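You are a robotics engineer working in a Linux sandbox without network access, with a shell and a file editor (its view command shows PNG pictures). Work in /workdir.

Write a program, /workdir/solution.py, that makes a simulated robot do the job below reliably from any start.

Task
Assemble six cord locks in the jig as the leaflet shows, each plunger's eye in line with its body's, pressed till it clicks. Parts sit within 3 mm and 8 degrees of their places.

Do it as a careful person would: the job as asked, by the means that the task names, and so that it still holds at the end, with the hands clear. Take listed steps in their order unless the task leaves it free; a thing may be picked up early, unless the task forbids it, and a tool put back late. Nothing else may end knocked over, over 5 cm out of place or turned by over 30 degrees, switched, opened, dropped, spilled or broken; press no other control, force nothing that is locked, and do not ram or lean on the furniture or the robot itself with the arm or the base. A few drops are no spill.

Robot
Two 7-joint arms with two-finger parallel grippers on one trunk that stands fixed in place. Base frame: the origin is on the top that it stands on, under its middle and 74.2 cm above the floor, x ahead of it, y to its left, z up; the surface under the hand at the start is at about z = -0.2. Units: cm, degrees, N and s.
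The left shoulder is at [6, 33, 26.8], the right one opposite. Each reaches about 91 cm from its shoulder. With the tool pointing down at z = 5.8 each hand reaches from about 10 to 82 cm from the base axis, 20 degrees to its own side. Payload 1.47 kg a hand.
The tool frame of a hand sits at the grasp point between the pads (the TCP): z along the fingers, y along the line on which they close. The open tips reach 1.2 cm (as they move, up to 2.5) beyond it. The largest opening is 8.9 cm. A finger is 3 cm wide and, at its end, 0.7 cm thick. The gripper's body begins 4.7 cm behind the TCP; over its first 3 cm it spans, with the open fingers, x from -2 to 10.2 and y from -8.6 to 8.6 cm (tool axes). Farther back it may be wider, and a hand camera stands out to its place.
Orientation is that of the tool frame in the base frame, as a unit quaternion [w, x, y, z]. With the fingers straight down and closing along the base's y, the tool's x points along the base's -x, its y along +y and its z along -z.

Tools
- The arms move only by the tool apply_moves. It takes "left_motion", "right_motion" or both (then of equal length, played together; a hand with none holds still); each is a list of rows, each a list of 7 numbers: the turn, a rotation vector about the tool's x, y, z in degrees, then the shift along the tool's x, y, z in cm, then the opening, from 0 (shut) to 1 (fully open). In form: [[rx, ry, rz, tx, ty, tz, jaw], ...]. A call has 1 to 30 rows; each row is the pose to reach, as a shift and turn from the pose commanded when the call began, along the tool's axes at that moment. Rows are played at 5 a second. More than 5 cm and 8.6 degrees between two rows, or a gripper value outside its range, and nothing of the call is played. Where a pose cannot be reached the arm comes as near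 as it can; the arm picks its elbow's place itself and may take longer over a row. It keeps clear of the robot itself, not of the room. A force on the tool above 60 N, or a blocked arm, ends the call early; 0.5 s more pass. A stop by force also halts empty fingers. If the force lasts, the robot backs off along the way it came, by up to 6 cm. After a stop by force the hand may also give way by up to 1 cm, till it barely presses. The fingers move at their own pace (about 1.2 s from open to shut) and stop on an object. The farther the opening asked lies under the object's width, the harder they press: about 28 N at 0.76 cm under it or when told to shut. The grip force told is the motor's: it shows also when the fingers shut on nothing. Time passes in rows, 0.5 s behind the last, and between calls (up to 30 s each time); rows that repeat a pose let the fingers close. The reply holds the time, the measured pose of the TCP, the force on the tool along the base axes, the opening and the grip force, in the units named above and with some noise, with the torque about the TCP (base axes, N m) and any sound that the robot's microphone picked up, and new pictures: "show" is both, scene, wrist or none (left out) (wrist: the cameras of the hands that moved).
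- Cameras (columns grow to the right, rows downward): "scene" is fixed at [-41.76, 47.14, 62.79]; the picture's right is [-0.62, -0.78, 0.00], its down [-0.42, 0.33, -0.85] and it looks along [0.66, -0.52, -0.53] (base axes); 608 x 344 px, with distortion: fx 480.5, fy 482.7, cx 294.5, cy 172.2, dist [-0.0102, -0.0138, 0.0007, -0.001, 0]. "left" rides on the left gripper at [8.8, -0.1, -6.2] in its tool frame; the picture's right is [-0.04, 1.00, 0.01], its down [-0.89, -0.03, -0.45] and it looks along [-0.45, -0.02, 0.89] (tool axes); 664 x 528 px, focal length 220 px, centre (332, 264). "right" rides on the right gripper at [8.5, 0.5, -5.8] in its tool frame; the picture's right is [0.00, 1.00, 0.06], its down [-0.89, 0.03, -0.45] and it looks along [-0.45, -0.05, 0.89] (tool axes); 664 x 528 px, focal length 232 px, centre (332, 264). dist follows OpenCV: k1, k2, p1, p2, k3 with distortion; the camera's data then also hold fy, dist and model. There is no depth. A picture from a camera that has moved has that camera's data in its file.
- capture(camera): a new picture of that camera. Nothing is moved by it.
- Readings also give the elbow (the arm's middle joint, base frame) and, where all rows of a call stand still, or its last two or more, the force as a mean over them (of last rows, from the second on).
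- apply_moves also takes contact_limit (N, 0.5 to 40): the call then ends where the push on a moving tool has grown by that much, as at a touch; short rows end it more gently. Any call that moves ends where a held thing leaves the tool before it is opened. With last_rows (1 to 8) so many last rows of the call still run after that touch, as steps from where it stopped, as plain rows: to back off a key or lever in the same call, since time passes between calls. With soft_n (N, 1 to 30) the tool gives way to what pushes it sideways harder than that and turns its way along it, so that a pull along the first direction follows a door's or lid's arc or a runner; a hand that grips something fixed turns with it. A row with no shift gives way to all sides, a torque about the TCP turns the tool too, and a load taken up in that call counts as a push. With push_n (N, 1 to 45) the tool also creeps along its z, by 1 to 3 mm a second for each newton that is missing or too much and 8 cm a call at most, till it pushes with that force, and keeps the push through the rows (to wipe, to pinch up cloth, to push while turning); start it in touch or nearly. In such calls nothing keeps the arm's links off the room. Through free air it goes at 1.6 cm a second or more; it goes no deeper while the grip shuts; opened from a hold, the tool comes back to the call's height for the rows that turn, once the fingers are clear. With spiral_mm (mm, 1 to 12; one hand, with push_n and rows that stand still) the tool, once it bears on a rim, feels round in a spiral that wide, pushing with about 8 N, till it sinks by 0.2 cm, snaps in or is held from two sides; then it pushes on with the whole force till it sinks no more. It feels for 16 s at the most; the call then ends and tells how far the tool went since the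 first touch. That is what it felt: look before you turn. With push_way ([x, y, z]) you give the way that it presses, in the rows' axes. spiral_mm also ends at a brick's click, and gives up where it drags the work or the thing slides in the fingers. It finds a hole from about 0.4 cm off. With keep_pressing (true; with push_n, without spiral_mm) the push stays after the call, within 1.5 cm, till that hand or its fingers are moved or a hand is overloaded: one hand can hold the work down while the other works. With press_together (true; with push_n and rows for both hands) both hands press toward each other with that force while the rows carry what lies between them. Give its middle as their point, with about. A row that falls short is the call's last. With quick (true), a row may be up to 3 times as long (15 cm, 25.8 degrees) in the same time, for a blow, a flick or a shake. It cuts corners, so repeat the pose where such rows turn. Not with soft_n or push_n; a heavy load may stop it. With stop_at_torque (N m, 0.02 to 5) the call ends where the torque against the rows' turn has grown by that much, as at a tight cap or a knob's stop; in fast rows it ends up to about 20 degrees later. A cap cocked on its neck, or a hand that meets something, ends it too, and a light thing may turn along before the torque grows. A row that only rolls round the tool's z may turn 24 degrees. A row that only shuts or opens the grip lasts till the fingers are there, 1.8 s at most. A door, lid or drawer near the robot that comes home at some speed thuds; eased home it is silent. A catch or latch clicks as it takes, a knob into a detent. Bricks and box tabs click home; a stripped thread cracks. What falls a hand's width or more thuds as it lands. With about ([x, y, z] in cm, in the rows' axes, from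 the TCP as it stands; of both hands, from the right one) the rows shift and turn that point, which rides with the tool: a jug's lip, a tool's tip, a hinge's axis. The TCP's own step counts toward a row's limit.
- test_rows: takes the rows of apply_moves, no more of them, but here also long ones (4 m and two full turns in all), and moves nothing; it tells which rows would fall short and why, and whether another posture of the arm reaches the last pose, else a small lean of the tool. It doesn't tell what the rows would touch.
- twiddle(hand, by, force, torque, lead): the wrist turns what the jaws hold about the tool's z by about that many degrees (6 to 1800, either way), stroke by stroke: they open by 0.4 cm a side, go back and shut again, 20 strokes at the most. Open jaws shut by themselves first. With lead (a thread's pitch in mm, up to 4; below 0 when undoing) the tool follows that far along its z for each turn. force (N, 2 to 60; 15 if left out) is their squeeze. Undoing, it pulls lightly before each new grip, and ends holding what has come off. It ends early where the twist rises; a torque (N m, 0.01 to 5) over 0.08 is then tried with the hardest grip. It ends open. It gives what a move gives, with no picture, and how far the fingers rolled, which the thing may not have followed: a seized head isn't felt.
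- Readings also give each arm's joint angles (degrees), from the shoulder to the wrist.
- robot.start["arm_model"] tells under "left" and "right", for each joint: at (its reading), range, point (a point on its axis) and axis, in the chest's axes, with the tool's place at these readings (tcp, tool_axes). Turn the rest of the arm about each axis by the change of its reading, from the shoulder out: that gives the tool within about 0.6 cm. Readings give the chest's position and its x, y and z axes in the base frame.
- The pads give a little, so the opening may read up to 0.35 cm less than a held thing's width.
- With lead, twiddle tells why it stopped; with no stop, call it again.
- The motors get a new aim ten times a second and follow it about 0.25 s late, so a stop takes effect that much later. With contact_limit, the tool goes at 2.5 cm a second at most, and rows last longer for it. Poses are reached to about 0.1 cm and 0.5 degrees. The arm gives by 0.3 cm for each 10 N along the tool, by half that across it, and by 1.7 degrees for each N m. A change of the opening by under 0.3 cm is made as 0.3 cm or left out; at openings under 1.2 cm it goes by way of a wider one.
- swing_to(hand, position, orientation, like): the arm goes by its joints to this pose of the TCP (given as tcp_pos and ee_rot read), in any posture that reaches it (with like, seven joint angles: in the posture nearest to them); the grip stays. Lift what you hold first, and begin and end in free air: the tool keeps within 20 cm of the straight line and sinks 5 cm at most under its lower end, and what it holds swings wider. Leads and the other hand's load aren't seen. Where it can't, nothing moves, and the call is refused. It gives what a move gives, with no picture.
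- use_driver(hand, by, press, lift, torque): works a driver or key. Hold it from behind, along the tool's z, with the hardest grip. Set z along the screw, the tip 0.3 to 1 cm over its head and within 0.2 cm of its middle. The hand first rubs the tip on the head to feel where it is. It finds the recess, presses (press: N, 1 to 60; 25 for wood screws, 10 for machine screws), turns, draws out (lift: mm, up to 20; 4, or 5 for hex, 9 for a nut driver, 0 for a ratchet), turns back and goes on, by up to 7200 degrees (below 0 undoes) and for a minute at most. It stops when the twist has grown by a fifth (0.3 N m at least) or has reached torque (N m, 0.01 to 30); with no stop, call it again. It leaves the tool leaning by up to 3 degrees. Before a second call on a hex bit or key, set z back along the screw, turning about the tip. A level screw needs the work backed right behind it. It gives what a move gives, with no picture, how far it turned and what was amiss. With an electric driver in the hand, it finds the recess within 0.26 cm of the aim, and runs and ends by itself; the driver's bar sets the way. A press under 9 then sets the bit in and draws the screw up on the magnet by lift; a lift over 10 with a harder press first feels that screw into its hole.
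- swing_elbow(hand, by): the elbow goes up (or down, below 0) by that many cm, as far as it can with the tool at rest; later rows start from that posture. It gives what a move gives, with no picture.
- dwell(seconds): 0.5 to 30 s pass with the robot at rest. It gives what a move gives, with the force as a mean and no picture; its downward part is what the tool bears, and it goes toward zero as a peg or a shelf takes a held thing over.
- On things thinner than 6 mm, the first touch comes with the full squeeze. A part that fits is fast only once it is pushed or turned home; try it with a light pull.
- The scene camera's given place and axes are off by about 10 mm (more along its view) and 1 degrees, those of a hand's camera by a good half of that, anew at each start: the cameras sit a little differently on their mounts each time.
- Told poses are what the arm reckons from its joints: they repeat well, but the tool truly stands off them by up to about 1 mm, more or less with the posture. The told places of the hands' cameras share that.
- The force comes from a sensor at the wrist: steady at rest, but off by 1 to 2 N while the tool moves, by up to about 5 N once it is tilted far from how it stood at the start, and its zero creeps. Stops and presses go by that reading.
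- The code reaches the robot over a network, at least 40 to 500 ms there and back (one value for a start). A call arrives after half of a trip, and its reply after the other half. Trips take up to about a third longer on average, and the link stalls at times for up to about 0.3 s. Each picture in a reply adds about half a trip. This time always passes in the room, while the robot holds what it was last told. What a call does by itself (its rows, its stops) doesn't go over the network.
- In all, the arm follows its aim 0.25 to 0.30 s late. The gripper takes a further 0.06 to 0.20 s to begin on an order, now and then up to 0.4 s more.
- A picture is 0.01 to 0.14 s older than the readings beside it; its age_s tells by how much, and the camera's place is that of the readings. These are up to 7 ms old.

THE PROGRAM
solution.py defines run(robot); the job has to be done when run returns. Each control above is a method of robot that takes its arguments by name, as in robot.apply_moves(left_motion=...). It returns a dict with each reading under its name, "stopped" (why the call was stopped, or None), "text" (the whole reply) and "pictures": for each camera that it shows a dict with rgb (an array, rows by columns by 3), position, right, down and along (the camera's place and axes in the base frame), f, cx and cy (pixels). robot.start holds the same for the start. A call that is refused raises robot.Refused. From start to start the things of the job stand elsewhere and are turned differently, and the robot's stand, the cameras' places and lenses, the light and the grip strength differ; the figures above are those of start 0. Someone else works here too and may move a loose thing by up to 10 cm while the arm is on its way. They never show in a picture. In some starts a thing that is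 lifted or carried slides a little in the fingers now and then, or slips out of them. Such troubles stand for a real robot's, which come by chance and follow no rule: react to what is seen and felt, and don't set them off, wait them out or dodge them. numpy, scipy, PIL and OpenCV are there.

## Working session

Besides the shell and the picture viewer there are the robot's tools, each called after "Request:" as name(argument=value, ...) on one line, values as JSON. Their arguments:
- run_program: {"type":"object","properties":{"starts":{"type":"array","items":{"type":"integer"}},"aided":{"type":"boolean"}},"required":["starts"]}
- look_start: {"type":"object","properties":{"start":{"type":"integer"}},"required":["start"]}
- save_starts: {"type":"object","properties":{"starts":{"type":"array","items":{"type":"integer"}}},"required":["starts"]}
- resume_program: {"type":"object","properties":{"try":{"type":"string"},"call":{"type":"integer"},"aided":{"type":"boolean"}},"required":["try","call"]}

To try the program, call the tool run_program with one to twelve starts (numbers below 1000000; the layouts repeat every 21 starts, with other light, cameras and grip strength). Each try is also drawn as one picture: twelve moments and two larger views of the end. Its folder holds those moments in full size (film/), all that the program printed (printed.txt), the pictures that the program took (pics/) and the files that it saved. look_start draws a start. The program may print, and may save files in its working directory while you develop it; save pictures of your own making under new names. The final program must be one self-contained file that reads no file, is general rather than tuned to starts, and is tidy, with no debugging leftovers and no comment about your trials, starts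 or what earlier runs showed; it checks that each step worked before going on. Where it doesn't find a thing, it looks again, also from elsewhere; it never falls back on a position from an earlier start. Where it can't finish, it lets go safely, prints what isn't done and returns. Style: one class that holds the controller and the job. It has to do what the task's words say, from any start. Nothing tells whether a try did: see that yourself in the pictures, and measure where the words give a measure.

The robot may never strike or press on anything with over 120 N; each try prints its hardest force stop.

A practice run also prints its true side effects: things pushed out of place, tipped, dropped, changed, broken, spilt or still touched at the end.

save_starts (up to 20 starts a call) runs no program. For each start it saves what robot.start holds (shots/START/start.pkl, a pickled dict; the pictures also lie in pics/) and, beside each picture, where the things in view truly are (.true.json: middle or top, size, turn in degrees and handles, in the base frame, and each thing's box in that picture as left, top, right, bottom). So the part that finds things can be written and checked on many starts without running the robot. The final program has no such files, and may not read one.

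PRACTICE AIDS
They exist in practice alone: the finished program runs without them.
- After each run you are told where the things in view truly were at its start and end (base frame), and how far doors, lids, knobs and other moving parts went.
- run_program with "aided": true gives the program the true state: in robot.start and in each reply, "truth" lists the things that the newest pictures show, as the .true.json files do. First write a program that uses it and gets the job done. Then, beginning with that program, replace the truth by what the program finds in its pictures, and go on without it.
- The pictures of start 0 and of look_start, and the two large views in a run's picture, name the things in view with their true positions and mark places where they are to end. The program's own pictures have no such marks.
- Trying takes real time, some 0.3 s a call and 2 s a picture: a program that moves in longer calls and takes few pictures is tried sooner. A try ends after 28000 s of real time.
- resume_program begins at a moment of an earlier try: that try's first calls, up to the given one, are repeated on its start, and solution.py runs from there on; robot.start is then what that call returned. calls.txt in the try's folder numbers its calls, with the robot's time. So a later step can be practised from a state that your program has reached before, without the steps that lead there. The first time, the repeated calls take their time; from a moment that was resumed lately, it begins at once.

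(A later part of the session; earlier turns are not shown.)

View /workdir/runs/047_start25212/film.png

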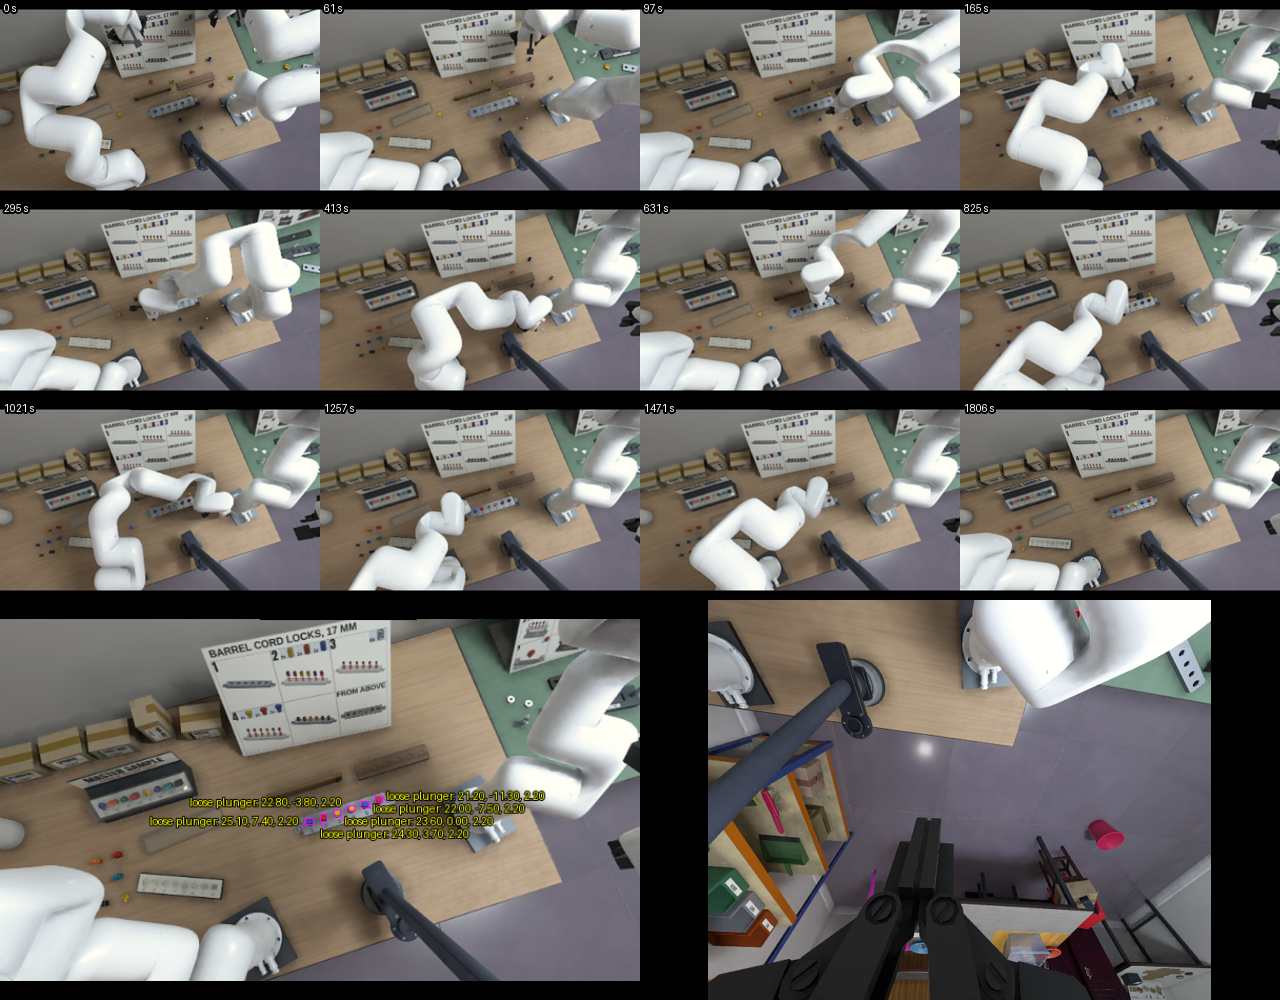

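```bash
cd /workdir && sed -n 900,1300p dev/final_v3.py
```

```text
        shift = steps[best] + 0.25 * (after - before) / np.maximum(2 * at - before - after, 1e-6)
        contrast = peaks.any(1) * at ** 2 / (at ** 2 + 1.5 ** 2)
        seen = (self.pick_pixels(view.free, places[:, [1, -2]]).all(1)
                & (np.linalg.norm(along, axis=1) > 0.5) & ~self.screened(view, world, solids))
        return Record(points=points[seen], normals=normals[seen], contrast=contrast[seen],
                      pixels=(pixels + np.clip(shift, -reach, reach)[:, None] * normals)[seen])

    def fit(self, shape, pose, scale, views, spread, reaches=(4, 3, 2, 2), solids=()):
        """Move a shape onto its edges in the pictures; return pose, scale and how well it fits.

        The spread tells how far it may shift and turn along the base axes, and change its size.
        """
        if not views:
            return pose, scale, 0.0
        spread = np.array(spread, float)
        free, change = np.flatnonzero(spread), np.zeros(7)
        middle = placed(pose, shape.points * scale).mean(0)

        def moved(by):
            return pose_of(middle) @ small_pose(by[:6]) @ pose_of(-middle) @ pose, scale + by[6]

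        def misses(by):
            trial, size = moved(by)
            return np.concatenate([
                np.sum((self.project(view, placed(trial, e.points * size)) - e.pixels) * e.normals, 1)
                for view, e in zip(views, edges)])

        for reach in reaches:
            edges = [self.find_edges(view, shape, *moved(change), reach, solids) for view in views]
            contrast = np.concatenate([e.contrast for e in edges])
            if not contrast.any():
                return pose, scale, 0.0
            miss = misses(change)
            slopes = np.transpose([(misses(change + step) - miss) * 1e4 for step in 1e-4 * np.eye(7)[free]])
            for tolerance in (reach / 2, reach / 4, reach / 4):
                weight = np.sqrt(contrast / (tolerance ** 2 + miss ** 2))
                step = np.linalg.lstsq(np.r_[slopes * weight[:, None], np.diag(1 / spread[free])],
                                       np.r_[miss * weight, change[free] / spread[free]], rcond=None)[0]
                change[free] -= step
                miss = miss - slopes @ step
        return *moved(change), np.sum(contrast * np.exp(-(miss / 0.8) ** 2)) / (len(miss) + 10)

    # ---------------------------------------------------------- the workplace

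    def jig_boxes(self):
        """Boxes round the jig's block, the tabs at its ends and the screws in them."""
        sizes = self.scale * np.array([[12, 2.48, JIG_HEIGHT, 0.5], [14.1, 1.25, 0.42, 0], [13.6, 0.55, 0.7, 0.5]])
        foot = self.jig.pose @ pose_of(self.scale * np.array([0, -0.4, -JIG_HEIGHT]))
        return [box(foot, size[:3], size[3]) for size in sizes]

    def furniture(self):
        """Boxes round everything that the robot has to keep clear of, except the parts."""
        solids = [box(pose_of([0, 0, self.table - 50]), [300, 300, 50])]
        if self.jig:
            solids += self.jig_boxes()
        if self.leaflet:
            sheet = self.leaflet
            wall = sheet.pose @ pose_of(rotation=turn(X, -60)) @ pose_of(28 * Y)
            solids += [box(sheet.pose @ pose_of(-10 * Z), [sheet.width / 2, sheet.height, 10]),
                       box(wall, [100, 10, 150])]
        return solids + self.racks

    def screens(self):
        """Boxes round the larger things that may stand in the line of sight."""
        return self.furniture()[1:] + self.trunk + self.feet

    def vantages(self, point, height, arms=None, lean=0, facing=None, bearing=None):
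        """Ways to look at a point, from above or aslant along a bearing, with the cost of each."""
        screens = self.screens()
        solids = self.furniture()[:1] + screens + self.fences + self.part_boxes()
        yaws = np.arange(0, 360, 30)
        rotations = turn(Z, yaws) @ turn(Y, lean) @ POINTING_DOWN
        stands = [(0, 0), *itertools.product((0.4, 0.9), range(0, 360, 45))]
        options = []
        for arm, rise, (share, way) in itertools.product(arms or self.arms.values(), (1, 1.2, 1.5), stands):
            eye = point + rise * height * (Z + share * turn(Z, way + (bearing or 0)) @ X)
            if self.screened(Record(pose=pose_of(eye)), point, screens):
                continue
            poses = pose_of(eye - rotations @ arm.mount[:3, 3], rotations)
            sight = (point - eye) @ (poses @ arm.mount)[:, :3, :3]
            tips = ([1.6, 0, self.tip_reach(arm.gap)] - arm.mount[:3, 3]) @ arm.mount[:3, :3]
            across, down = sight[:, :2].T / sight[:, 2].clip(0.01)
            usable = ((np.abs(across) < 1.1) & (down > -0.85) & (down < tips[1] / tips[2] + 0.1)
                      & ((np.abs(across) > 0.5) | (down < tips[1] / tips[2] - 0.25))
                      & (self.hand_gap(arm, poses, arm.gap, solids) > 2))
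            wanted = 0 if bearing is None else 0.9
            cost = 3 * (rise - 1) + 3 * abs(share * np.exp(1j * np.radians(wrap(way, 180))) - wanted)
            for yaw, pose in zip(yaws[usable], poses[usable]):
                trip = (np.linalg.norm(pose[:3, 3] - arm.aim[:3, 3]) / 40
                        + np.linalg.norm(turn_vector(pose[:3, :3].T @ arm.aim[:3, :3])) / 150)
                askew = 0 if facing is None else abs(wrap(yaw - facing)) / 20
                options.append(Record(arm=arm, pose=pose, cost=cost + trip + askew))
        return options

    def look_at(self, point, height, **how):
        """A picture of a point from about that height above it, or None."""
        for option in itertools.islice(self.easiest(self.vantages(point, height, **how)), 4):
            if self.travel(option.arm, option.pose):
                return self.look(option.arm)
        return None

    def keep(self, view):
        if view:
            self.views.append(view)

    def overlay(self, views, images, points, solids=()):
        """The mean of what the pictures show at the points of a grid, and how many show each."""
        total, count = 0, 0
        for view, image in zip(views, images):
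            seen = self.in_sight(view, points, solids)
            total = total + (self.pick_pixels(image, self.project(view, points)).T * np.float32(seen).T).T
            count = count + seen
        return (total.T / np.maximum(count, 1).T).T.astype(np.float32), count

    def find_jig(self):
        """Look for a grey bar on the wood, and make sure of it by the edges of its nests."""
        greys = [np.log((view.rgb[..., 2] + np.float32(10)) / (view.rgb[..., 0] + np.float32(10)))
                 for view in self.views]
        guesses, step, middle = [], 0.3, np.array([32, -5, 0])
        for height in (0, 1, 2, 3):
            points = self.grid(pose_of(middle + height * Z), (-48, 48.1), (-48, 48.1), step)
            grey = self.overlay(self.views, greys, points)[0]
            for yaw in range(-180, 0, 3):
                turned = cv2.warpAffine(grey, cv2.getRotationMatrix2D((160, 160), yaw, 1), None)
                along, across = cv2.blur(turned, (25, 4)), cv2.blur(turned, (6, 15))
                score = np.min([np.roll(along, (5 * side, by), (0, 1)) - np.roll(along, (12 * side, by), (0, 1))
                                for side in (1, -1) for by in (-25, 0, 25)]
                               + [np.roll(across, 33 * side, 1) - np.roll(across, 50 * side, 1)
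                                  for side in (1, -1)], axis=0)
                score = cv2.blur(score, (11, 3))
                row, column = np.unravel_index(score.argmax(), score.shape)
                place = middle + turn(Z, yaw) @ [(column - 160) * step, (row - 160) * step, height]
                guesses.append((score.max(), pose_of(place, turn(Z, yaw))))

        def best_fit(middles):
            return max((self.fit(JIG, spun(middle, half) @ pose_of(0.4 * Y), 1.0, self.views,
                                 (2, 2, 2, 0, 0, 10, 0.1), (10, 7, 5, 3, 2, 2))
                        for middle in middles for half in (0, 180)), key=lambda fit: fit[2])

        bar = best_fit(pose for _, pose in sorted(guesses, key=lambda guess: -guess[0])[:4])[0]
        return best_fit(bar @ pose_of([shift, -0.4, 0]) for shift in np.linspace(-PITCH, PITCH, 9))

    def set_jig(self, pose, scale, quality):
        if quality > 0.45 and 0.8 < scale < 1.25:
            self.jig, self.scale = Record(pose=pose), scale
            self.table = pose[2, 3] - JIG_HEIGHT * scale

    def find_leaflet(self, landmarks):
        """The leaning plane behind the jig on which most landmarks lie.

        Its frame stands on the table, with x to the reader's right and y up the sheet.
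        """
        local = (landmarks - self.jig.pose[:3, 3]) @ self.jig.pose[:3, :3]
        marks = landmarks[(local[:, 2] > 1) & (local[:, 2] < 24) & (np.hypot(*local.T[:2]) < 50)]
        best = (0, None, None)
        for yaw in np.arange(-170, -10, 0.5):
            rotation = turn(Z, yaw) @ turn(X, 60)
            depths = np.sort(marks @ rotation[:, 2])
            counts = np.searchsorted(depths, depths + 0.3) - np.arange(len(depths))
            if counts.max(initial=0) > best[0]:
                best = counts.max(), rotation, depths[counts.argmax()] + 0.15
        count, rotation, depth = best
        if count >= 20:
            on = np.median(marks[np.abs(marks @ rotation[:, 2] - depth) < 0.3] @ rotation, axis=0)
            middle = rotation @ on
            foot = middle - rotation[:, 1] * (middle[2] - self.table) / rotation[2, 1]
            self.leaflet = Record(pose=pose_of(foot, rotation), width=90, height=30)
        return count

    def take_bearings(self):
        """Look the bench over from high up, till the jig and the leaflet are found."""
        self.views = [self.make_view(arm, self.robot.start["pictures"][hand])
                      for hand, arm in self.arms.items()]
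        middle = np.mean([arm.aim[1, 3] for arm in self.arms.values()])
        for aside in (0, 18, -18):
            for arm, side in zip(self.arms.values(), (1, -1)):
                for ahead, out, facing in ((31, 10, 0), (30, -4, 60), (30, 2, 150)):
                    self.keep(self.look_at(np.array([ahead, middle + side * (out + aside), 0]), 28,
                                           arms=[arm], facing=side * facing))
            landmarks = self.calibrate()
            self.set_jig(*self.find_jig())
            if self.jig:
                self.find_leaflet(landmarks)
            if self.leaflet:
                return True
        return False

    def bench(self, widest=12):
        """The area in which parts are looked for; it widens when searches keep coming up short."""
        wider = np.clip(4 * (self.vain_searches - 1), 0, widest)
        return box(self.jig.pose @ pose_of(BENCH_MIDDLE), BENCH_HALF + wider)

    def bench_spots(self):
        """Places to look at, in a zigzag over the bench."""
        spots = np.array([(x, y * (-1) ** i, 0.5) for i, x in enumerate(range(-27, 40, 13)) for y in (-15, 0, 15)])
        return placed(self.jig.pose, spots * self.bench().half / BENCH_HALF)

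    def scan_bench(self):
        """Take close pictures of the leaflet, the jig and the bench round it, and calibrate on them."""
        jig, sheet = self.jig.pose, self.leaflet.pose
        ahead = angle_about(Z, X, sheet[:3, 1])
        spots = self.bench_spots()
        divide = np.clip(np.median(spots[:, 1]), -20, 20)
        for arm, side in zip(reversed(self.arms.values()), (-1, 1)):
            for x, y, height, lean, facing in ((12, 5, 17, 0, 0), (4, 9, 14, -30, 0), (0, 8, 19, 0, 90),
                                               (8, 6, 20, 25, 170)):
                self.keep(self.look_at(placed(sheet, np.array([[x, y, 1]]))[0], height, arms=[arm],
                                       lean=lean, facing=ahead + side * facing))
            for height, lean, facing in ((17, 25, 90), (14, -20, 60), (17, 25, 0)):
                self.keep(self.look_at(jig[:3, 3] + Z, height, arms=[arm], lean=lean,
                                       facing=ahead + side * facing))
            for spot in spots[side * (spots[:, 1] - divide) > 0][::-side]:
                self.keep(self.look_at(spot, 21, arms=[arm]))
        landmarks = self.calibrate()
        self.set_jig(*self.fit(JIG, jig, self.scale, self.nearest_views(jig[:3, 3] + Z, 12),
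                               (1, 1, 1, 0, 0, 5, 0.1), (8, 5, 3, 2, 2)))
        self.find_leaflet(landmarks)

    def nearest_views(self, point, count, views=None):
        """The pictures that show a point and its surroundings best."""
        around = point + np.array([[[0, 0, 0], [1, 1, 0], [1, -1, 0], [-1, 1, 0], [-1, -1, 0]]])
        solids = self.screens()
        showing = [view for view in (self.views if views is None else views)
                   if self.in_sight(view, around).all() and not self.screened(view, point, solids)]
        return sorted(showing, key=lambda view: np.linalg.norm(view.pose[:3, 3] - point))[:count]

    def read_leaflet(self):
        """The colours of the six dots in the view from above, from left to right, or None."""
        step, left = 0.08, -32
        points = self.grid(self.leaflet.pose, (left, -left), (1, 28), step)
        coarse, solids = points[:150:10, 200:600:10], self.jig_boxes() + self.trunk
        views = [view for view in self.views if self.in_sight(view, coarse, solids).mean() > 0.4]
        views = sorted(views, key=lambda view: np.linalg.norm(view.pose[:3, 3] - points[70, 520]))[:8]
        if not views:
            return None
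        whites = [np.median(self.pick_pixels(view.rgb, self.project(view, coarse))
                            [self.in_sight(view, coarse, solids)], axis=0) for view in views]
        sheet = self.overlay(views, [np.float32(view.rgb / white) for view, white in zip(views, whites)],
                             points, solids)[0]
        sheet = cv2.GaussianBlur(sheet, None, 1.5)
        vivid = np.ptp(sheet, axis=2)
        best = (0, None, None, None)
        for pitch in np.arange(14, 28, 0.2):
            beside = [np.roll(vivid, side * round(pitch / 2), axis) for side in (1, -1) for axis in (0, 1)]
            dots, offsets = vivid - np.max(beside, axis=0), np.int32(np.round((np.arange(6) - 2.5) * pitch))
            six = np.array([np.roll(dots, -offset, 1) for offset in offsets])
            score = six.min(0) + 0.3 * six.mean(0)
            row, column = np.unravel_index(score.argmax(), score.shape)
            if score[row, column] > best[0]:
                best = score[row, column], pitch * step, row, column + offsets
        score, pitch, row, columns = best
        if score < 0.08:
            return None
        self.leaflet = Record(pose=self.leaflet.pose @ pose_of((left + columns.mean() * step - 8.2 * pitch) * X),
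                              width=26 * pitch, height=16.5 * pitch)
        return [colour_name(rgb) for rgb in sheet[row, columns]]

    def edge_map(self, points):
        """How well the pictures agree on an edge at each point of a grid, at twice its normal's angle."""
        total, count = 0, 0.3
        for view in self.views:
            top = np.log(self.pick_pixels(view.rgb, self.project(view, points)) + np.float32(15))
            slope = cv2.Sobel(top, -1, 1, 0) + 1j * cv2.Sobel(top, -1, 0, 1)
            weight = self.weight(view, points, self.trunk)
            total = total + weight * np.sum(slope ** 2, 2) / (np.sum(np.abs(slope) ** 2, 2) + 0.15)
            count = count + weight
        return total / count

    def weight(self, view, points, solids=()):
        """How much a picture counts at the points of a grid."""
        distance = np.linalg.norm(points - view.pose[:3, 3], axis=-1)
        return self.in_sight(view, points, solids) * (25 / np.maximum(distance, 22)) ** 3

    def find_racks(self):
        """Boxes round the two empty racks, which lie flat or stand on an edge."""
        step, centre, guesses = 0.2, 220, []
        for size in (RACK, np.take(RACK, [0, 2, 1])):
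            length, width, height = np.multiply(size, self.scale)
            middle = np.r_[placed(self.jig.pose, np.array([[4, 8, 0]]))[0, :2], self.table + height]
            points = self.grid(pose_of(middle), *[(-centre * step, (centre + 0.5) * step)] * 2, step)
            edges = self.edge_map(points) * (clearance(points[..., None, :] - height * Z, 0, self.jig_boxes()) > 0.1)
            a, b = round(length / 2 / step), round(width / 2 / step - 0.3)
            for yaw in np.arange(0, 180, 1.0):
                turned = cv2.warpAffine(np.float32(np.real(edges * np.exp(-2j * np.radians(yaw)))),
                                        cv2.getRotationMatrix2D((centre, centre), yaw, 1), None)
                along, across = cv2.blur(-turned, (a, 1)), cv2.dilate(cv2.blur(turned, (1, 2 * b - 1)), None)
                sides = np.array([np.roll(along, (i * b, j * (a // 2)), (0, 1)) for i in (1, -1) for j in (1, -1)]
                                 + [np.roll(across, j * a, 1) for j in (1, -1)])
                score = (sides.min(0) + sides.mean(0)) / 2
                for row, column in np.argwhere((score > 0.1) & (score == cv2.dilate(score, np.ones((41, 41))))):
                    place = middle + turn(Z, yaw) @ [(column - centre) * step, (row - centre) * step, -height / 2]
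                    guesses.append((score[row, column],
                                    box(pose_of(place, turn(Z, yaw)), [length / 2, width / 2, height / 2], 0.3)))
        self.racks = []
        for _, rack in sorted(guesses, key=lambda guess: -guess[0]):
            spine = placed(rack.pose, np.linspace([-1, 0, -0.8], [1, 0, -0.8], 20) * rack.half)
            if len(self.racks) < 2 and clearance(spine, 0.5, self.racks + self.jig_boxes()) > 0:
                shape = make_shape([(plate(*2 * rack.half[:2], 0.15), -rack.half[2], rack.half[2])])
                rack.pose = self.fit(shape, rack.pose, 1, self.nearest_views(rack.pose[:3, 3], 12),
                                     (0.2, 0.2, 0, 0, 0, 1, 0), (3, 2))[0]
                self.racks.append(rack)

    # ------------------------------------------------------- finding the parts

    def part_box(self, part):
        shape = SHAPES[part.kind]
        return box(part.pose @ pose_of(shape.middle * self.scale), shape.half * self.scale,
                   shape.half[1] * self.scale)

    def part_boxes(self, but=None):
        return [self.part_box(part) for part in self.parts if part is not but]

    def middle(self, part):
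        return self.part_box(part).pose[:3, 3]

    def floor(self, points):
        """The height of what a part would rest on at these places."""
        heights = np.full(points.shape[:-1], self.table)
        for solid in self.jig_boxes() + self.racks + self.feet:
            under = box_distance(points * [1, 1, 0] + solid.pose[2, 3] * Z, solid) < 0
            heights = np.where(under, np.maximum(heights, solid.pose[2, 3] + solid.half[2]), heights)
        return heights

    def on_furniture(self, points):
        """Which points lie over the jig's block or a rack, where a spring's colour does not stand out."""
        below = points[..., None, :] * [1, 1, 0] + (self.table + 0.5) * Z
        return clearance(below, 0, self.jig_boxes()[:1] + self.racks) < 0

    def wiriness(self, view, points):
        """How much the picture looks like a coil at these points: fine glints amid fine dark lines."""
        grey, dot = cv2.cvtColor(view.rgb, cv2.COLOR_RGB2GRAY), np.ones((3, 3))
        light, ground = (np.log(image + np.float32(40)) for image in (grey, cv2.medianBlur(grey, 17)))
        glints = np.minimum(cv2.morphologyEx(light, cv2.MORPH_TOPHAT, dot), (light - ground).clip(0))
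        lines = cv2.morphologyEx(light, cv2.MORPH_BLACKHAT, dot)
        both = np.minimum(*(cv2.GaussianBlur(image, None, 1.2) for image in (glints, lines)))
        return self.pick_pixels(0.4 * np.tanh(20 * (both - np.median(both))), self.project(view, points))

    def tints(self, view, points):
        """How much more of each colour the picture has at these points than wood or grey have."""
        image = cv2.transform(np.log(view.rgb + np.float32(10)), np.float32(list(TINTS.values())))
        nearest = points.reshape(-1, 3)[np.linalg.norm(points - view.pose[:3, 3], axis=-1).argmin()]
        table = self.grid(pose_of([*nearest[:2], self.table]), (-10, 10), (-10, 10), 0.7)
        wood = self.pick_pixels(image, self.project(view, table))[self.in_sight(view, table, self.screens())]
        image -= np.maximum(np.median(wood if len(wood) else image[-1], axis=0), [0.15, 0.15, 0.15, -9])
        image[..., 3] *= 1 - cv2.dilate(np.uint8(cv2.blur(image[..., 2], (3, 3)) > 0.35), np.ones((5, 5)))
        return dict(zip(TINTS, cv2.split(self.pick_pixels(image, self.project(view, points)))))

    def find_spots(self, views, centre, half):
        """Places round a centre where the pictures agree on a small patch of one of the colours."""
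        if not views:
            return []
        step, screens = 0.15, self.screens() + [self.part_box(part) for part in self.parts if part.nest]
        points = self.grid(pose_of(centre, self.jig.pose[:3, :3]), *np.outer(half, [-1, 1]), step)
        points[..., 2] = self.floor(points) + 0.6
        bare = clearance(points[..., None, :] * [1, 1, 0] + self.table * Z, 0.2, screens) > 0
        maps, wire, seen = dict.fromkeys(TINTS, 0), 0, 0.05
        for view in views:
            weight = np.float32(self.weight(view, points, screens))
            maps = {colour: maps[colour] + weight * tint for colour, tint in self.tints(view, points).items()}
            wire, seen = wire + weight * self.wiriness(view, points), seen + weight
        vivid = np.max([maps[colour] for colour in HUES], axis=0) / seen
        bare &= cv2.dilate(np.uint8(vivid > 0.5), np.ones((5, 5))) == 0
        wire, spots = cv2.GaussianBlur(wire / (seen + 0.3), None, 2), []
        for colour in TINTS:
            tint, steel = maps[colour] / seen, colour == "steel"
            known = np.float32((seen > 0.3) & (bare | (not steel)))
            hoop = cv2.circle(np.zeros((31, 31), np.float32), (15, 15), 7 if steel else 13, 1, 2)
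            around = np.sqrt(cv2.filter2D(known * np.maximum(tint, 0) ** 2, -1, hoop).clip(0)
                             / (cv2.filter2D(known, -1, hoop) + 1))
            score = cv2.GaussianBlur(known * tint, None, 2 if steel else 3) - around * (1.5 if steel else 0.7)
            if steel:
                score = np.where(self.on_furniture(points) & (vivid < 0.5), wire, score * (0.5 + 4 * wire))
            peaks = (score == cv2.dilate(score, np.ones((13, 13)))) & (score > (0.025 if steel else 0.15))
            spots += [Record(colour=colour, place=points[i, j], score=score[i, j], wiry=wire[i, j] > 0.012)
                      for i, j in np.argwhere(peaks & (steel | (tint == vivid)))]
        return sorted(spots, key=lambda spot: -spot.score)

    def resting(self, kind, rotation, place):
        """The pose of a part that rests with its middle over a place."""
        shape = SHAPES[kind]
        lowest = ((shape.points - shape.middle) @ rotation[2]).min() * self.scale
        in_nest = np.linalg.norm((placed(self.jig.pose, NESTS * self.scale) - place)[:, :2], axis=1).min() < 0.7
        height = self.floor(place) - lowest - (in_nest and abs(rotation[2, 2]) > 0.9) * NEST_DEPTH * self.scale
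        return pose_of([*place[:2], height], rotation) @ pose_of(-shape.middle * self.scale)

    def match_patch(self, colour, kind, poses, views, solids, reach=0.8):
        """Shift the poses over the level to cover a colour: the best score, its pose, the colour's strength."""
        shape, step, half = SHAPES[kind], 0.06 if kind == "spring" else 0.1, 32
        centre, margin = placed(poses[0], shape.middle[None] * self.scale)[0], round(reach / step)
        points = self.grid(pose_of(centre), *[np.array([-half - margin, half + margin + 0.5]) * step] * 2, step)
        weights, tints = [], []
        for view in views:
            eye = view.pose[:3, 3]
            behind = eye + (points - eye) * (eye[2] - self.table) / (eye[2] - centre[2])
            if colour == "steel" and self.on_furniture(centre):
                weight, tint = self.weight(view, points, solids), self.wiriness(view, points)
            else:
                weight = self.weight(view, behind if colour == "steel" else points, solids)
                tint = self.tints(view, points)[colour].clip(-0.1, 0.6)
            weights.append(np.float32(weight))
            tints.append(weights[-1] * tint)
```

```bash
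cd /workdir && sed -n 1300,1640p dev/final_v3.py
```

```text
            tints.append(weights[-1] * tint)
        best = (0, poses[0], 0)
        for pose in poses:
            covered, size = np.zeros((2, 2 * margin + 1, 2 * margin + 1)) + 1e-3
            for view, weight, tint in zip(views, weights, tints):
                eye, drawn = view.pose[:3, 3], np.zeros((2 * half + 1,) * 2, np.uint8)
                for hull in shape.hulls:
                    rays = placed(pose, hull * self.scale) - eye
                    flat = (eye - centre + rays * (centre[2] - eye[2]) / rays[:, 2:])[:, :2]
                    flat = np.int32((flat / step + half) * 16)
                    if kind == "spring":
                        coils = np.int32(np.linspace(*np.split(flat, 2), 8))
                        coils = np.int32(coils * 0.9 + coils.mean(1, keepdims=True) * 0.1)
                        cv2.polylines(drawn, coils, True, 255, 1, cv2.LINE_AA, 4)
                    else:
                        cv2.fillConvexPoly(drawn, cv2.convexHull(flat), 255, cv2.LINE_8, 4)
                drawn = cv2.GaussianBlur(drawn / np.float32(255), None, 0.1 / step)
                covered = covered + cv2.matchTemplate(tint, drawn, cv2.TM_CCORR)
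                size = size + cv2.matchTemplate(weight, drawn ** 2, cv2.TM_CCORR).clip(0)
            score = cv2.resize(covered / np.sqrt(size), None, fx=5, fy=5, interpolation=cv2.INTER_CUBIC)
            _, top, _, at = cv2.minMaxLoc(score)
            if top > best[0]:
                shift = ((np.array(at) - 2) / 5 - margin) * step
                best = top, pose_of([*shift, 0]) @ pose, top / np.sqrt(size[at[1] // 5, at[0] // 5] + 1)
        return best

    def face_the_marks(self, part, views):
        """Turn a part about its axis, and a body end over end, to where the pictures show its holes."""
        middle, (holes, facings, steps) = SHAPES[part.kind].middle, MARKS[part.kind].transpose(1, 0, 2)
        poses = spun(part.pose, np.arange(-90, 90, 3.0))
        if part.kind == "body":
            poses = np.r_[poses, poses @ pose_of(2 * middle * self.scale, turn(X, 180))]
        score = 0
        for view in views:
            places = [placed(poses, (holes + side * steps) * self.scale) for side in (0, 1, -1)]
            hole, *walls = (np.log(self.pick_pixels(view.rgb, self.project(view, place)) + 15.0) for place in places)
            darker, paler = (np.min([(wall - hole) @ mix for wall in walls], axis=0).clip(0)
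                             for mix in ((0.5, 0.5, 0.5), TINTS[part.colour]))
            contrast = paler + darker * (np.sum(holes * facings, 1) > 0)
            square = np.sum(unit(view.pose[:3, 3] - places[0]) * (facings @ poses[:, :3, :3].transpose(0, 2, 1)), 2)
            score = score + np.sum(contrast * np.clip(square - 0.3, 0, 0.25)
                                   * self.weight(view, places[0], self.screens()), axis=1)
        part.pose = poses[np.argmax(score)]

    def settle(self, part):
        """Let a part come to rest; one that lies nearly on its flat is taken to lie on it."""
        roll = wrap(angle_about(part.pose[:3, 2], part.pose[:3, 1], Z), 180)
        pose = spun(part.pose, roll * (abs(roll) < 25 and 45 < tilt(part.pose) < 135))
        poses = np.array([self.resting(part.kind, rotation, self.middle(part)) for rotation in
                          turn(np.cross(Z, pose[:3, 2]), np.arange(-18, 18.1, 0.5)) @ pose[:3, :3]])
        part.pose = poses[placed(poses, SHAPES[part.kind].middle[None] * self.scale)[:, 0, 2].argmin()]

    def refit(self, part, views):
        """Correct the pose of a resting part by the pictures; tell how well it then fits."""
        solids = self.screens() + self.part_boxes(but=part)
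        if part.kind == "spring":
            poses = [self.resting("spring", turn(Z, yaw) @ part.pose[:3, :3], self.middle(part))
                     for yaw in (range(-12, 13, 2) if tilt(part.pose) > 45 else [0])]
            _, part.pose, strength = self.match_patch("steel", "spring", poses, views[:8], solids)
            return min(1, 3 * strength)
        shape, (axis, foot) = SHAPES[part.kind], part.pose[:3, 2:].T
        end_on = [view for view in views[:4] if unit(view.pose[:3, 3] - foot) @ axis > 0.95 and axis[2] > 0.9]
        part.pose = self.fit(shape, part.pose, self.scale, end_on, (0.3, 0.3, 0, 0, 0, 8, 0.02),
                             (3, 2, 2, 2), solids)[0]
        part.pose, _, quality = self.fit(shape, part.pose, self.scale, views[:8],
                                         (0.3, 0.3, 0, 0, 0, 0 if end_on else 8, 0), (3, 2, 2), solids)
        return quality

    def identify(self, colour, place, views, expected=None):
        """The part that lies at a place: its kind, its pose and how well the pictures bear that out."""
        views = self.nearest_views(place + 0.5 * Z, 16, views)
        steel, guesses = colour == "steel", []
        solids = self.screens() + self.part_boxes()
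        for kind in ("spring",) if steel else ("body", "plunger"):
            for lean in TILTS[kind]:
                yaws = [0] if lean % 180 == 0 else range(0, 360 if kind == "plunger" else 180, 10)
                poses = [self.resting(kind, turn(Z, yaw) @ turn(X, lean), place) for yaw in yaws]
                cover, pose, _ = self.match_patch(colour, kind, poses, views[:8], solids)
                guesses.append((cover, Record(kind=kind, colour=colour, pose=pose, nest=None)))
        most = max(cover for cover, _ in guesses)
        guesses = [(cover / max(most, 1e-6), part) for cover, part in guesses if cover >= 0.8 * most]
        if expected and not steel:
            guesses.append((0.95, expected))
        for _, part in guesses:
            for _ in range(2):
                if not steel:
                    self.face_the_marks(part, views)
                    self.settle(part)
                part.quality = self.refit(part, views)
        return max(guesses, key=lambda guess: guess[0] + (0 if steel else guess[1].quality))[1]

    def tries_at(self, place):
        return sum(np.linalg.norm((place - tried)[:2]) < 1 for tried in self.tried)

    def lacking(self, kind, colour):
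        """How many more parts of this sort the job needs than are known."""
        return (sum(colour in (nest.colour, "steel") for nest in self.nests)
                - sum((part.kind, part.colour) == (kind, colour) for part in self.parts))

    def forget(self, part):
        self.parts = [known for known in self.parts if known is not part]

    def all_known(self):
        return len(self.parts) >= len(KINDS) * len(self.nests)

    def take_stock(self, views, area):
        """Note anew which loose parts lie in an area, up to as many as the job needs."""
        self.parts = [part for part in self.parts if part.nest or box_distance(self.middle(part), area) > 0]
        known, found = list(self.parts), []
        for spot in self.find_spots(views, area.pose[:3, 3], area.half[:2] + 3):
            bench = self.bench(widest=3) if spot.colour == "steel" else self.bench()
            if (spot.score > 0.04 and box_distance(spot.place, area) < 0.5 and box_distance(spot.place, bench) < 0
                    and clearance(spot.place[None], 0.2, self.part_boxes()) > 0):
                part = self.identify(spot.colour, spot.place, views)
                if part.quality > 0.32:
                    self.parts.append(part)
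                    found.append((spot.score * part.quality ** 2 * 0.5 ** self.tries_at(spot.place), part))
        self.parts = known
        for _, part in sorted(found, key=lambda find: -find[0]):
            if self.lacking(part.kind, part.colour) > 0:
                self.parts.append(part)
        self.fence_in()

    def fence_in(self):
        """Count the bench beyond where the job's own things have lain as taken by other people's."""
        marks = [self.middle(part) for part in self.parts] + [0 * X, self.leaflet.pose[:3, 3]]
        marks, ways = placed(np.linalg.inv(self.jig.pose), np.array(marks)), np.array([X, -X, Y])
        self.extent = np.maximum(self.extent, (marks @ ways.T).max(0))
        self.fences = [box(self.jig.pose @ pose_of(way * (extent + gap + 50) - JIG_HEIGHT * Z),
                           np.abs(way) * -100 + [150, 150, height])
                       for way, extent in zip(ways, self.extent) for gap, height in ((2.7, 2.8), (8, 13))]
        for arm in self.arms.values():
            arm.strains.clear()

    def views_of(self, part):
        """Close pictures of a part: from above, and aslant from both sides of its eye."""
        side = angle_about(Z, X, part.pose[:3, 0]) + 90 * (part.kind != "spring")
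        views = [self.look_at(self.middle(part) + 0.3 * Z, 12, bearing=bearing)
                 for bearing in (side - 35, side + 35, None)]
        return [view for view in views if view]

    def search_near(self, place):
        """Look over the bench round a place, and note anew what lies there."""
        place = np.r_[place[:2], self.table + 2]
        around = place + 9 * turn(Z, np.arange(0, 360, 90) + 35 * len(self.tried)) @ X
        views = [self.look_at(spot, 20) for spot in [place, *around]]
        self.take_stock([view for view in views if view], box(pose_of(place, self.jig.pose[:3, :3]), (14, 14, 99)))

    def search_bench(self):
        """Look over the whole bench, each time from other places, and note anew what lies on it."""
        spots = self.bench_spots() + 4 * turn(Z, 110 * (len(self.tried) + self.vain_searches)) @ X
        views = [self.look_at(spot, 21) for spot in spots]
        self.take_stock([view for view in views if view], self.bench())
        self.vain_searches += not self.all_known()

    # --------------------------------------------------------- planning grips

    def crowding(self, arm, poses, gaps, solids):
        """The cost of tool poses for how near the hand comes to things; infinite where it would touch."""
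        tips = placed(poses, np.concatenate([self.finger_points(gap) for gap in gaps]))
        near = [solid for solid in solids[1:] if box_distance(poses[:, :3, 3], solid).min() < 5]
        fingers = np.minimum(clearance(tips, 0, near), 2 * (tips[..., 2].min(1) - self.table) - 0.1)
        palm = self.hand_gap(arm, poses, max(gaps), solids, fingers=False)
        cost = 12 * np.maximum(0, 0.45 - fingers) ** 2 + 1.5 * np.maximum(0, 1.5 - palm) ** 2
        return np.where((fingers > 0.02) & (palm > 0.3), cost, np.inf)

    def obstacles(self, *passable):
        return (self.furniture() + self.fences + self.trunk + self.feet
                + [self.part_box(part) for part in self.parts if not any(part is p for p in passable)])

    def pinches(self, part):
        """Where the fingers can close on a part: point, direction, width, and if it can go in so."""
        _, flat_way, axis = part.pose[:3, :3].T
        lying = abs(axis[2]) < 0.7
        ways = np.outer((1, -1), unit(np.cross(Z, axis))) if lying else turn(axis, np.arange(0, 360, 15)) @ flat_way
        for (i, (height, radius, flat)), way in itertools.product(enumerate(HOLDS[part.kind]), ways):
            square, point = abs(way @ flat_way), part.pose[:3, 3] + height * self.scale * axis
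            width = 2 * self.scale * (flat if square > 0.99 else radius)
            if lying:
                for skew in (0, 14, -14):
                    yield point, turn(Z, skew) @ way, width, i == 0 and not skew
            elif (radius == flat or not 0.8 < square < 0.99) and (i == 0 or axis[2] < 0):
                yield point, way, width, i == 0
        if lying:
            outline = placed(part.pose, SHAPES[part.kind].points * self.scale)
            for way in np.cross(Z, ways):
                yield self.middle(part), way, 2 * SHAPES[part.kind].half[2] * self.scale, False
                for diagonal in turn(Z, np.array([-35, 35])) @ way:
                    corners = outline[np.argsort(outline @ diagonal)[[0, -1]]]
                    yield corners.mean(0), diagonal, np.ptp(corners @ diagonal), False

    def placing_costs(self, arm, poses, width, solids):
        return ((180 - tilt(poses)) / 40) ** 2 + self.crowding(arm, poses, (width, width + 0.6), solids)

    def grips(self, part, to_fit, goals, costs):
        """The grips on a resting part for which there is room, with the least cost of using each."""
        leans, asides, depths = np.transpose(list(itertools.product(
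            np.arange(-60, 61, 7.5 if 45 < tilt(part.pose) < 135 else 15), (-1, -0.5, 0, 0.5, 1), (0.42, 0.28))))
        solids, outline = self.obstacles(part), placed(part.pose, SHAPES[part.kind].points * self.scale)
        order, options = np.argsort(costs), []
        unlike = order[np.unique(np.round(goals[order, 2], 2), axis=0, return_index=True)[1]]
        for (point, way, width, fits), arm in itertools.product(self.pinches(part), self.arms.values()):
            down = unit(way * way[2] - Z)
            shifts = np.c_[asides * (1.5 - depths), 0 * depths, depths - self.tip_reach(width)]
            poses = pose_of(point, np.c_[np.cross(way, down), way, down] @ turn(Y, leans)) @ pose_of(shifts)
            x, y, z = placed(np.linalg.inv(poses), outline).T
            jammed = np.any((abs(x) < 1.6) & (z < self.tip_reach(width) + 0.1) & (abs(y) > width / 2 + 0.2), 0)
            if jammed.all() or to_fit and not fits:
                continue
            holds = np.linalg.inv(part.pose) @ poses
            wide, narrow = (self.crowding(arm, poses, (width, width + play), solids) for play in (0.9, 0.5))
            taking = (np.minimum(wide, narrow + 0.5) + (leans / 40) ** 2 + 0.4 * asides ** 2 + 10 * (0.42 - depths)
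                      + 8 * max(0, width / self.scale - 2 * SHAPES[part.kind].half[2])
                      + 0.7 * (abs(way @ part.pose[:3, 2]) > 0.1))
            placing = np.min([costs[i] + self.placing_costs(arm, goals[i] @ holds, width, solids[:1])
                              for i in unlike], axis=0)
            options += [Record(arm=arm, pose=poses[i], hold=holds[i], width=width, placing=placing[i],
                               opening=width + (0.9 if wide[i] < narrow[i] + 0.5 else 0.5), cost=taking[i] + placing[i])
                        for i in np.flatnonzero(~jammed & np.isfinite(taking + placing)
                                                & ((tilt(holds) > 127) | (not to_fit)))]
        return options

    def plan(self, part, goals, costs, nest=None):
        """The easiest way to take a part and bring it to one of the goals, or None."""
        solids, best = self.obstacles(part, *(nest.parts if nest and part.kind == "plunger" else [])), None
        for grip in itertools.islice(self.easiest(self.grips(part, bool(nest), goals, costs), 3000), 150):
            if best and grip.cost + 1 > best.cost:
                break
            poses = goals @ grip.hold
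            totals = grip.cost - grip.placing + costs + self.placing_costs(grip.arm, poses, grip.width, solids)
            options = [Record(arm=grip.arm, pose=pose, grip=grip, goal=goal, nest=nest, cost=total)
                       for pose, goal, total in zip(poses, goals, totals)
                       if total < (best.cost if best else np.inf) and abs(pose[2, 1]) < 0.2]
            found = next(self.easiest(options, 60), None)
            if found and (not best or found.cost < best.cost):
                best = found
        return best

    def bench_goals(self, part, leans):
        """Poses of a part, tipped by one of the leans, at a few places with much room; and their costs."""
        points = self.grid(raised(self.jig.pose, -JIG_HEIGHT * self.scale), (-24, 38), (-18, 18), 1.5).reshape(-1, 3)
        room = np.minimum(clearance(points[:, None], 0, self.obstacles(part)[1:]),
                          clearance(points[:, None] + 10 * Z, 8, self.screens()))
        hinge = np.cross(part.pose[:3, 2], Z) if 45 < tilt(part.pose) < 135 else part.pose[:3, 0]
        goals, costs = [], []
        for rank in range(4):
            place = points[room.argmax()]
            for (i, lean), yaw in itertools.product(enumerate(leans), range(0, 360, 45)):
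                goals.append(self.resting(part.kind, turn(Z, yaw) @ turn(hinge, lean) @ part.pose[:3, :3], place))
                costs.append(0.3 * (rank + i) if room.max() > 2.8 else np.inf)
            room[np.linalg.norm(points - place, axis=1) < 9] = 0
        return np.array(goals), np.array(costs)

    def plan_next_move(self, part, nest):
        """The easiest way to bring a part into a nest, or None.

        A part that stands on its head is first laid down, and a body that lies is first stood up.
        """
        now = tilt(part.pose)
        if now > 135:
            return self.plan(part, *self.bench_goals(part, (60, -60)))
        if now > 45 and part.kind == "body":
            return self.plan(part, *self.bench_goals(part, (now, now - 8, now - 16)))
        yaws, seats = np.arange(0, 360, 30 if part.kind == "spring" else 180), SEATS[part.kind]
        goals = np.concatenate([spun(raised(self.nest_pose(nest), seat * self.scale), yaws) for seat in seats])
        costs = np.repeat(2.0 * np.arange(len(seats)), len(yaws))
        plan = self.plan(part, goals, costs, nest)
        if not plan and part.kind == "spring" and now > 45:
            part.pose = part.pose @ pose_of(2 * SHAPES["spring"].middle * self.scale, turn(X, 180))
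            plan = self.plan(part, goals, costs, nest)
        return plan

    def plan_setting_aside(self, part, nest):
        """The easiest way to move a part to a clear place; with a nest, so that the next move is easy."""
        (goals, costs), pose, plans = self.bench_goals(part, [0]), part.pose, []
        while len(plans) < 8:
            plan = self.plan(part, goals, costs)
            if not plan or not nest:
                return plans[0] if plans else plan
            part.pose = plan.goal
            onward, part.pose = self.plan_next_move(part, nest), pose
            plan.cost = onward.cost if onward else np.inf
            plans = sorted([*plans, plan], key=lambda known: known.cost)
            if plan.cost < EASY:
                break
            costs[np.abs(goals - plan.goal).max((1, 2)) < 0.1] = np.inf
        return plans[0]

    def nest_pose(self, nest):
        """The pose of the foot of the body in a nest."""
        return self.jig.pose @ nest.seat

    # ---------------------------------------------------------- handling parts

    def take_hold(self, arm, part, pose, width):
        """Go down round a part and close the fingers on it."""
        self.close_in(arm, raised(pose, 1.8))
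        self.close_in(arm, pose, 0.2, contact_limit=TOUCH)
        if self.tool_pose(arm)[2, 3] > pose[2, 3] + 0.25:
            self.setbacks.append((arm, pose))
            raise RuntimeError("the fingers did not get down to the " + part.kind)
        if abs(self.set_gap(arm, width - 0.6) - width) > 0.3:
            raise RuntimeError("the fingers did not close on the " + part.kind)
        held = np.linalg.inv(self.tool_pose(arm)) @ part.pose
        middle = placed(held, SHAPES[part.kind].middle[None] * self.scale)[0]
        arm.load = Record(pose=pose_of(-middle[1] * Y) @ held, middle=middle, width=width, origin=pose)
        self.forget(part)

    def lower(self, arm, pose, start, push=TOUCH):
        """Feel down to a pose from a height above it; tell how far short of it the tool ended."""
        self.close_in(arm, raised(pose, start), 0.4, contact_limit=TOUCH)
        if not self.reply["stopped"]:
            self.close_in(arm, pose, 0.1, contact_limit=push)
        return self.tool_pose(arm)[2, 3] - pose[2, 3]

    def release(self, arm, width):
        """Open the fingers a little wider than a part, and lift the hand clear."""
        self.set_gap(arm, width + 0.6)
        self.slide(arm, raised(arm.aim, HOVER + 1), 1)

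    def let_go(self, arm):
        """Let go of the part in the hand; tell where it was left."""
        load, arm.load = arm.load, None
        left_at = self.tool_pose(arm) @ load.pose
        self.release(arm, load.width)
        return left_at

    def pick_up(self, part, grip, views):
        """Take a part from where it rests, after a last look at it."""
        arm = grip.arm
        arm.gap = grip.opening
        self.hover(arm, grip.pose)
        last, before = self.look(arm), part.pose
        quality = self.refit(part, [last])
        moved, part.pose = np.linalg.norm(part.pose[:3, 3] - before[:3, 3]), before
        if self.in_sight(last, self.middle(part)[None, None], self.screens() + self.part_boxes(but=part)):
            if quality < 0.25 or moved > 0.5:
                raise RuntimeError(f"the {part.kind} is not where it was")
            self.refit(part, [last, *views])
        self.take_hold(arm, part, part.pose @ grip.hold, grip.width)
        self.slide(arm, raised(arm.aim, HOVER), 1)
```

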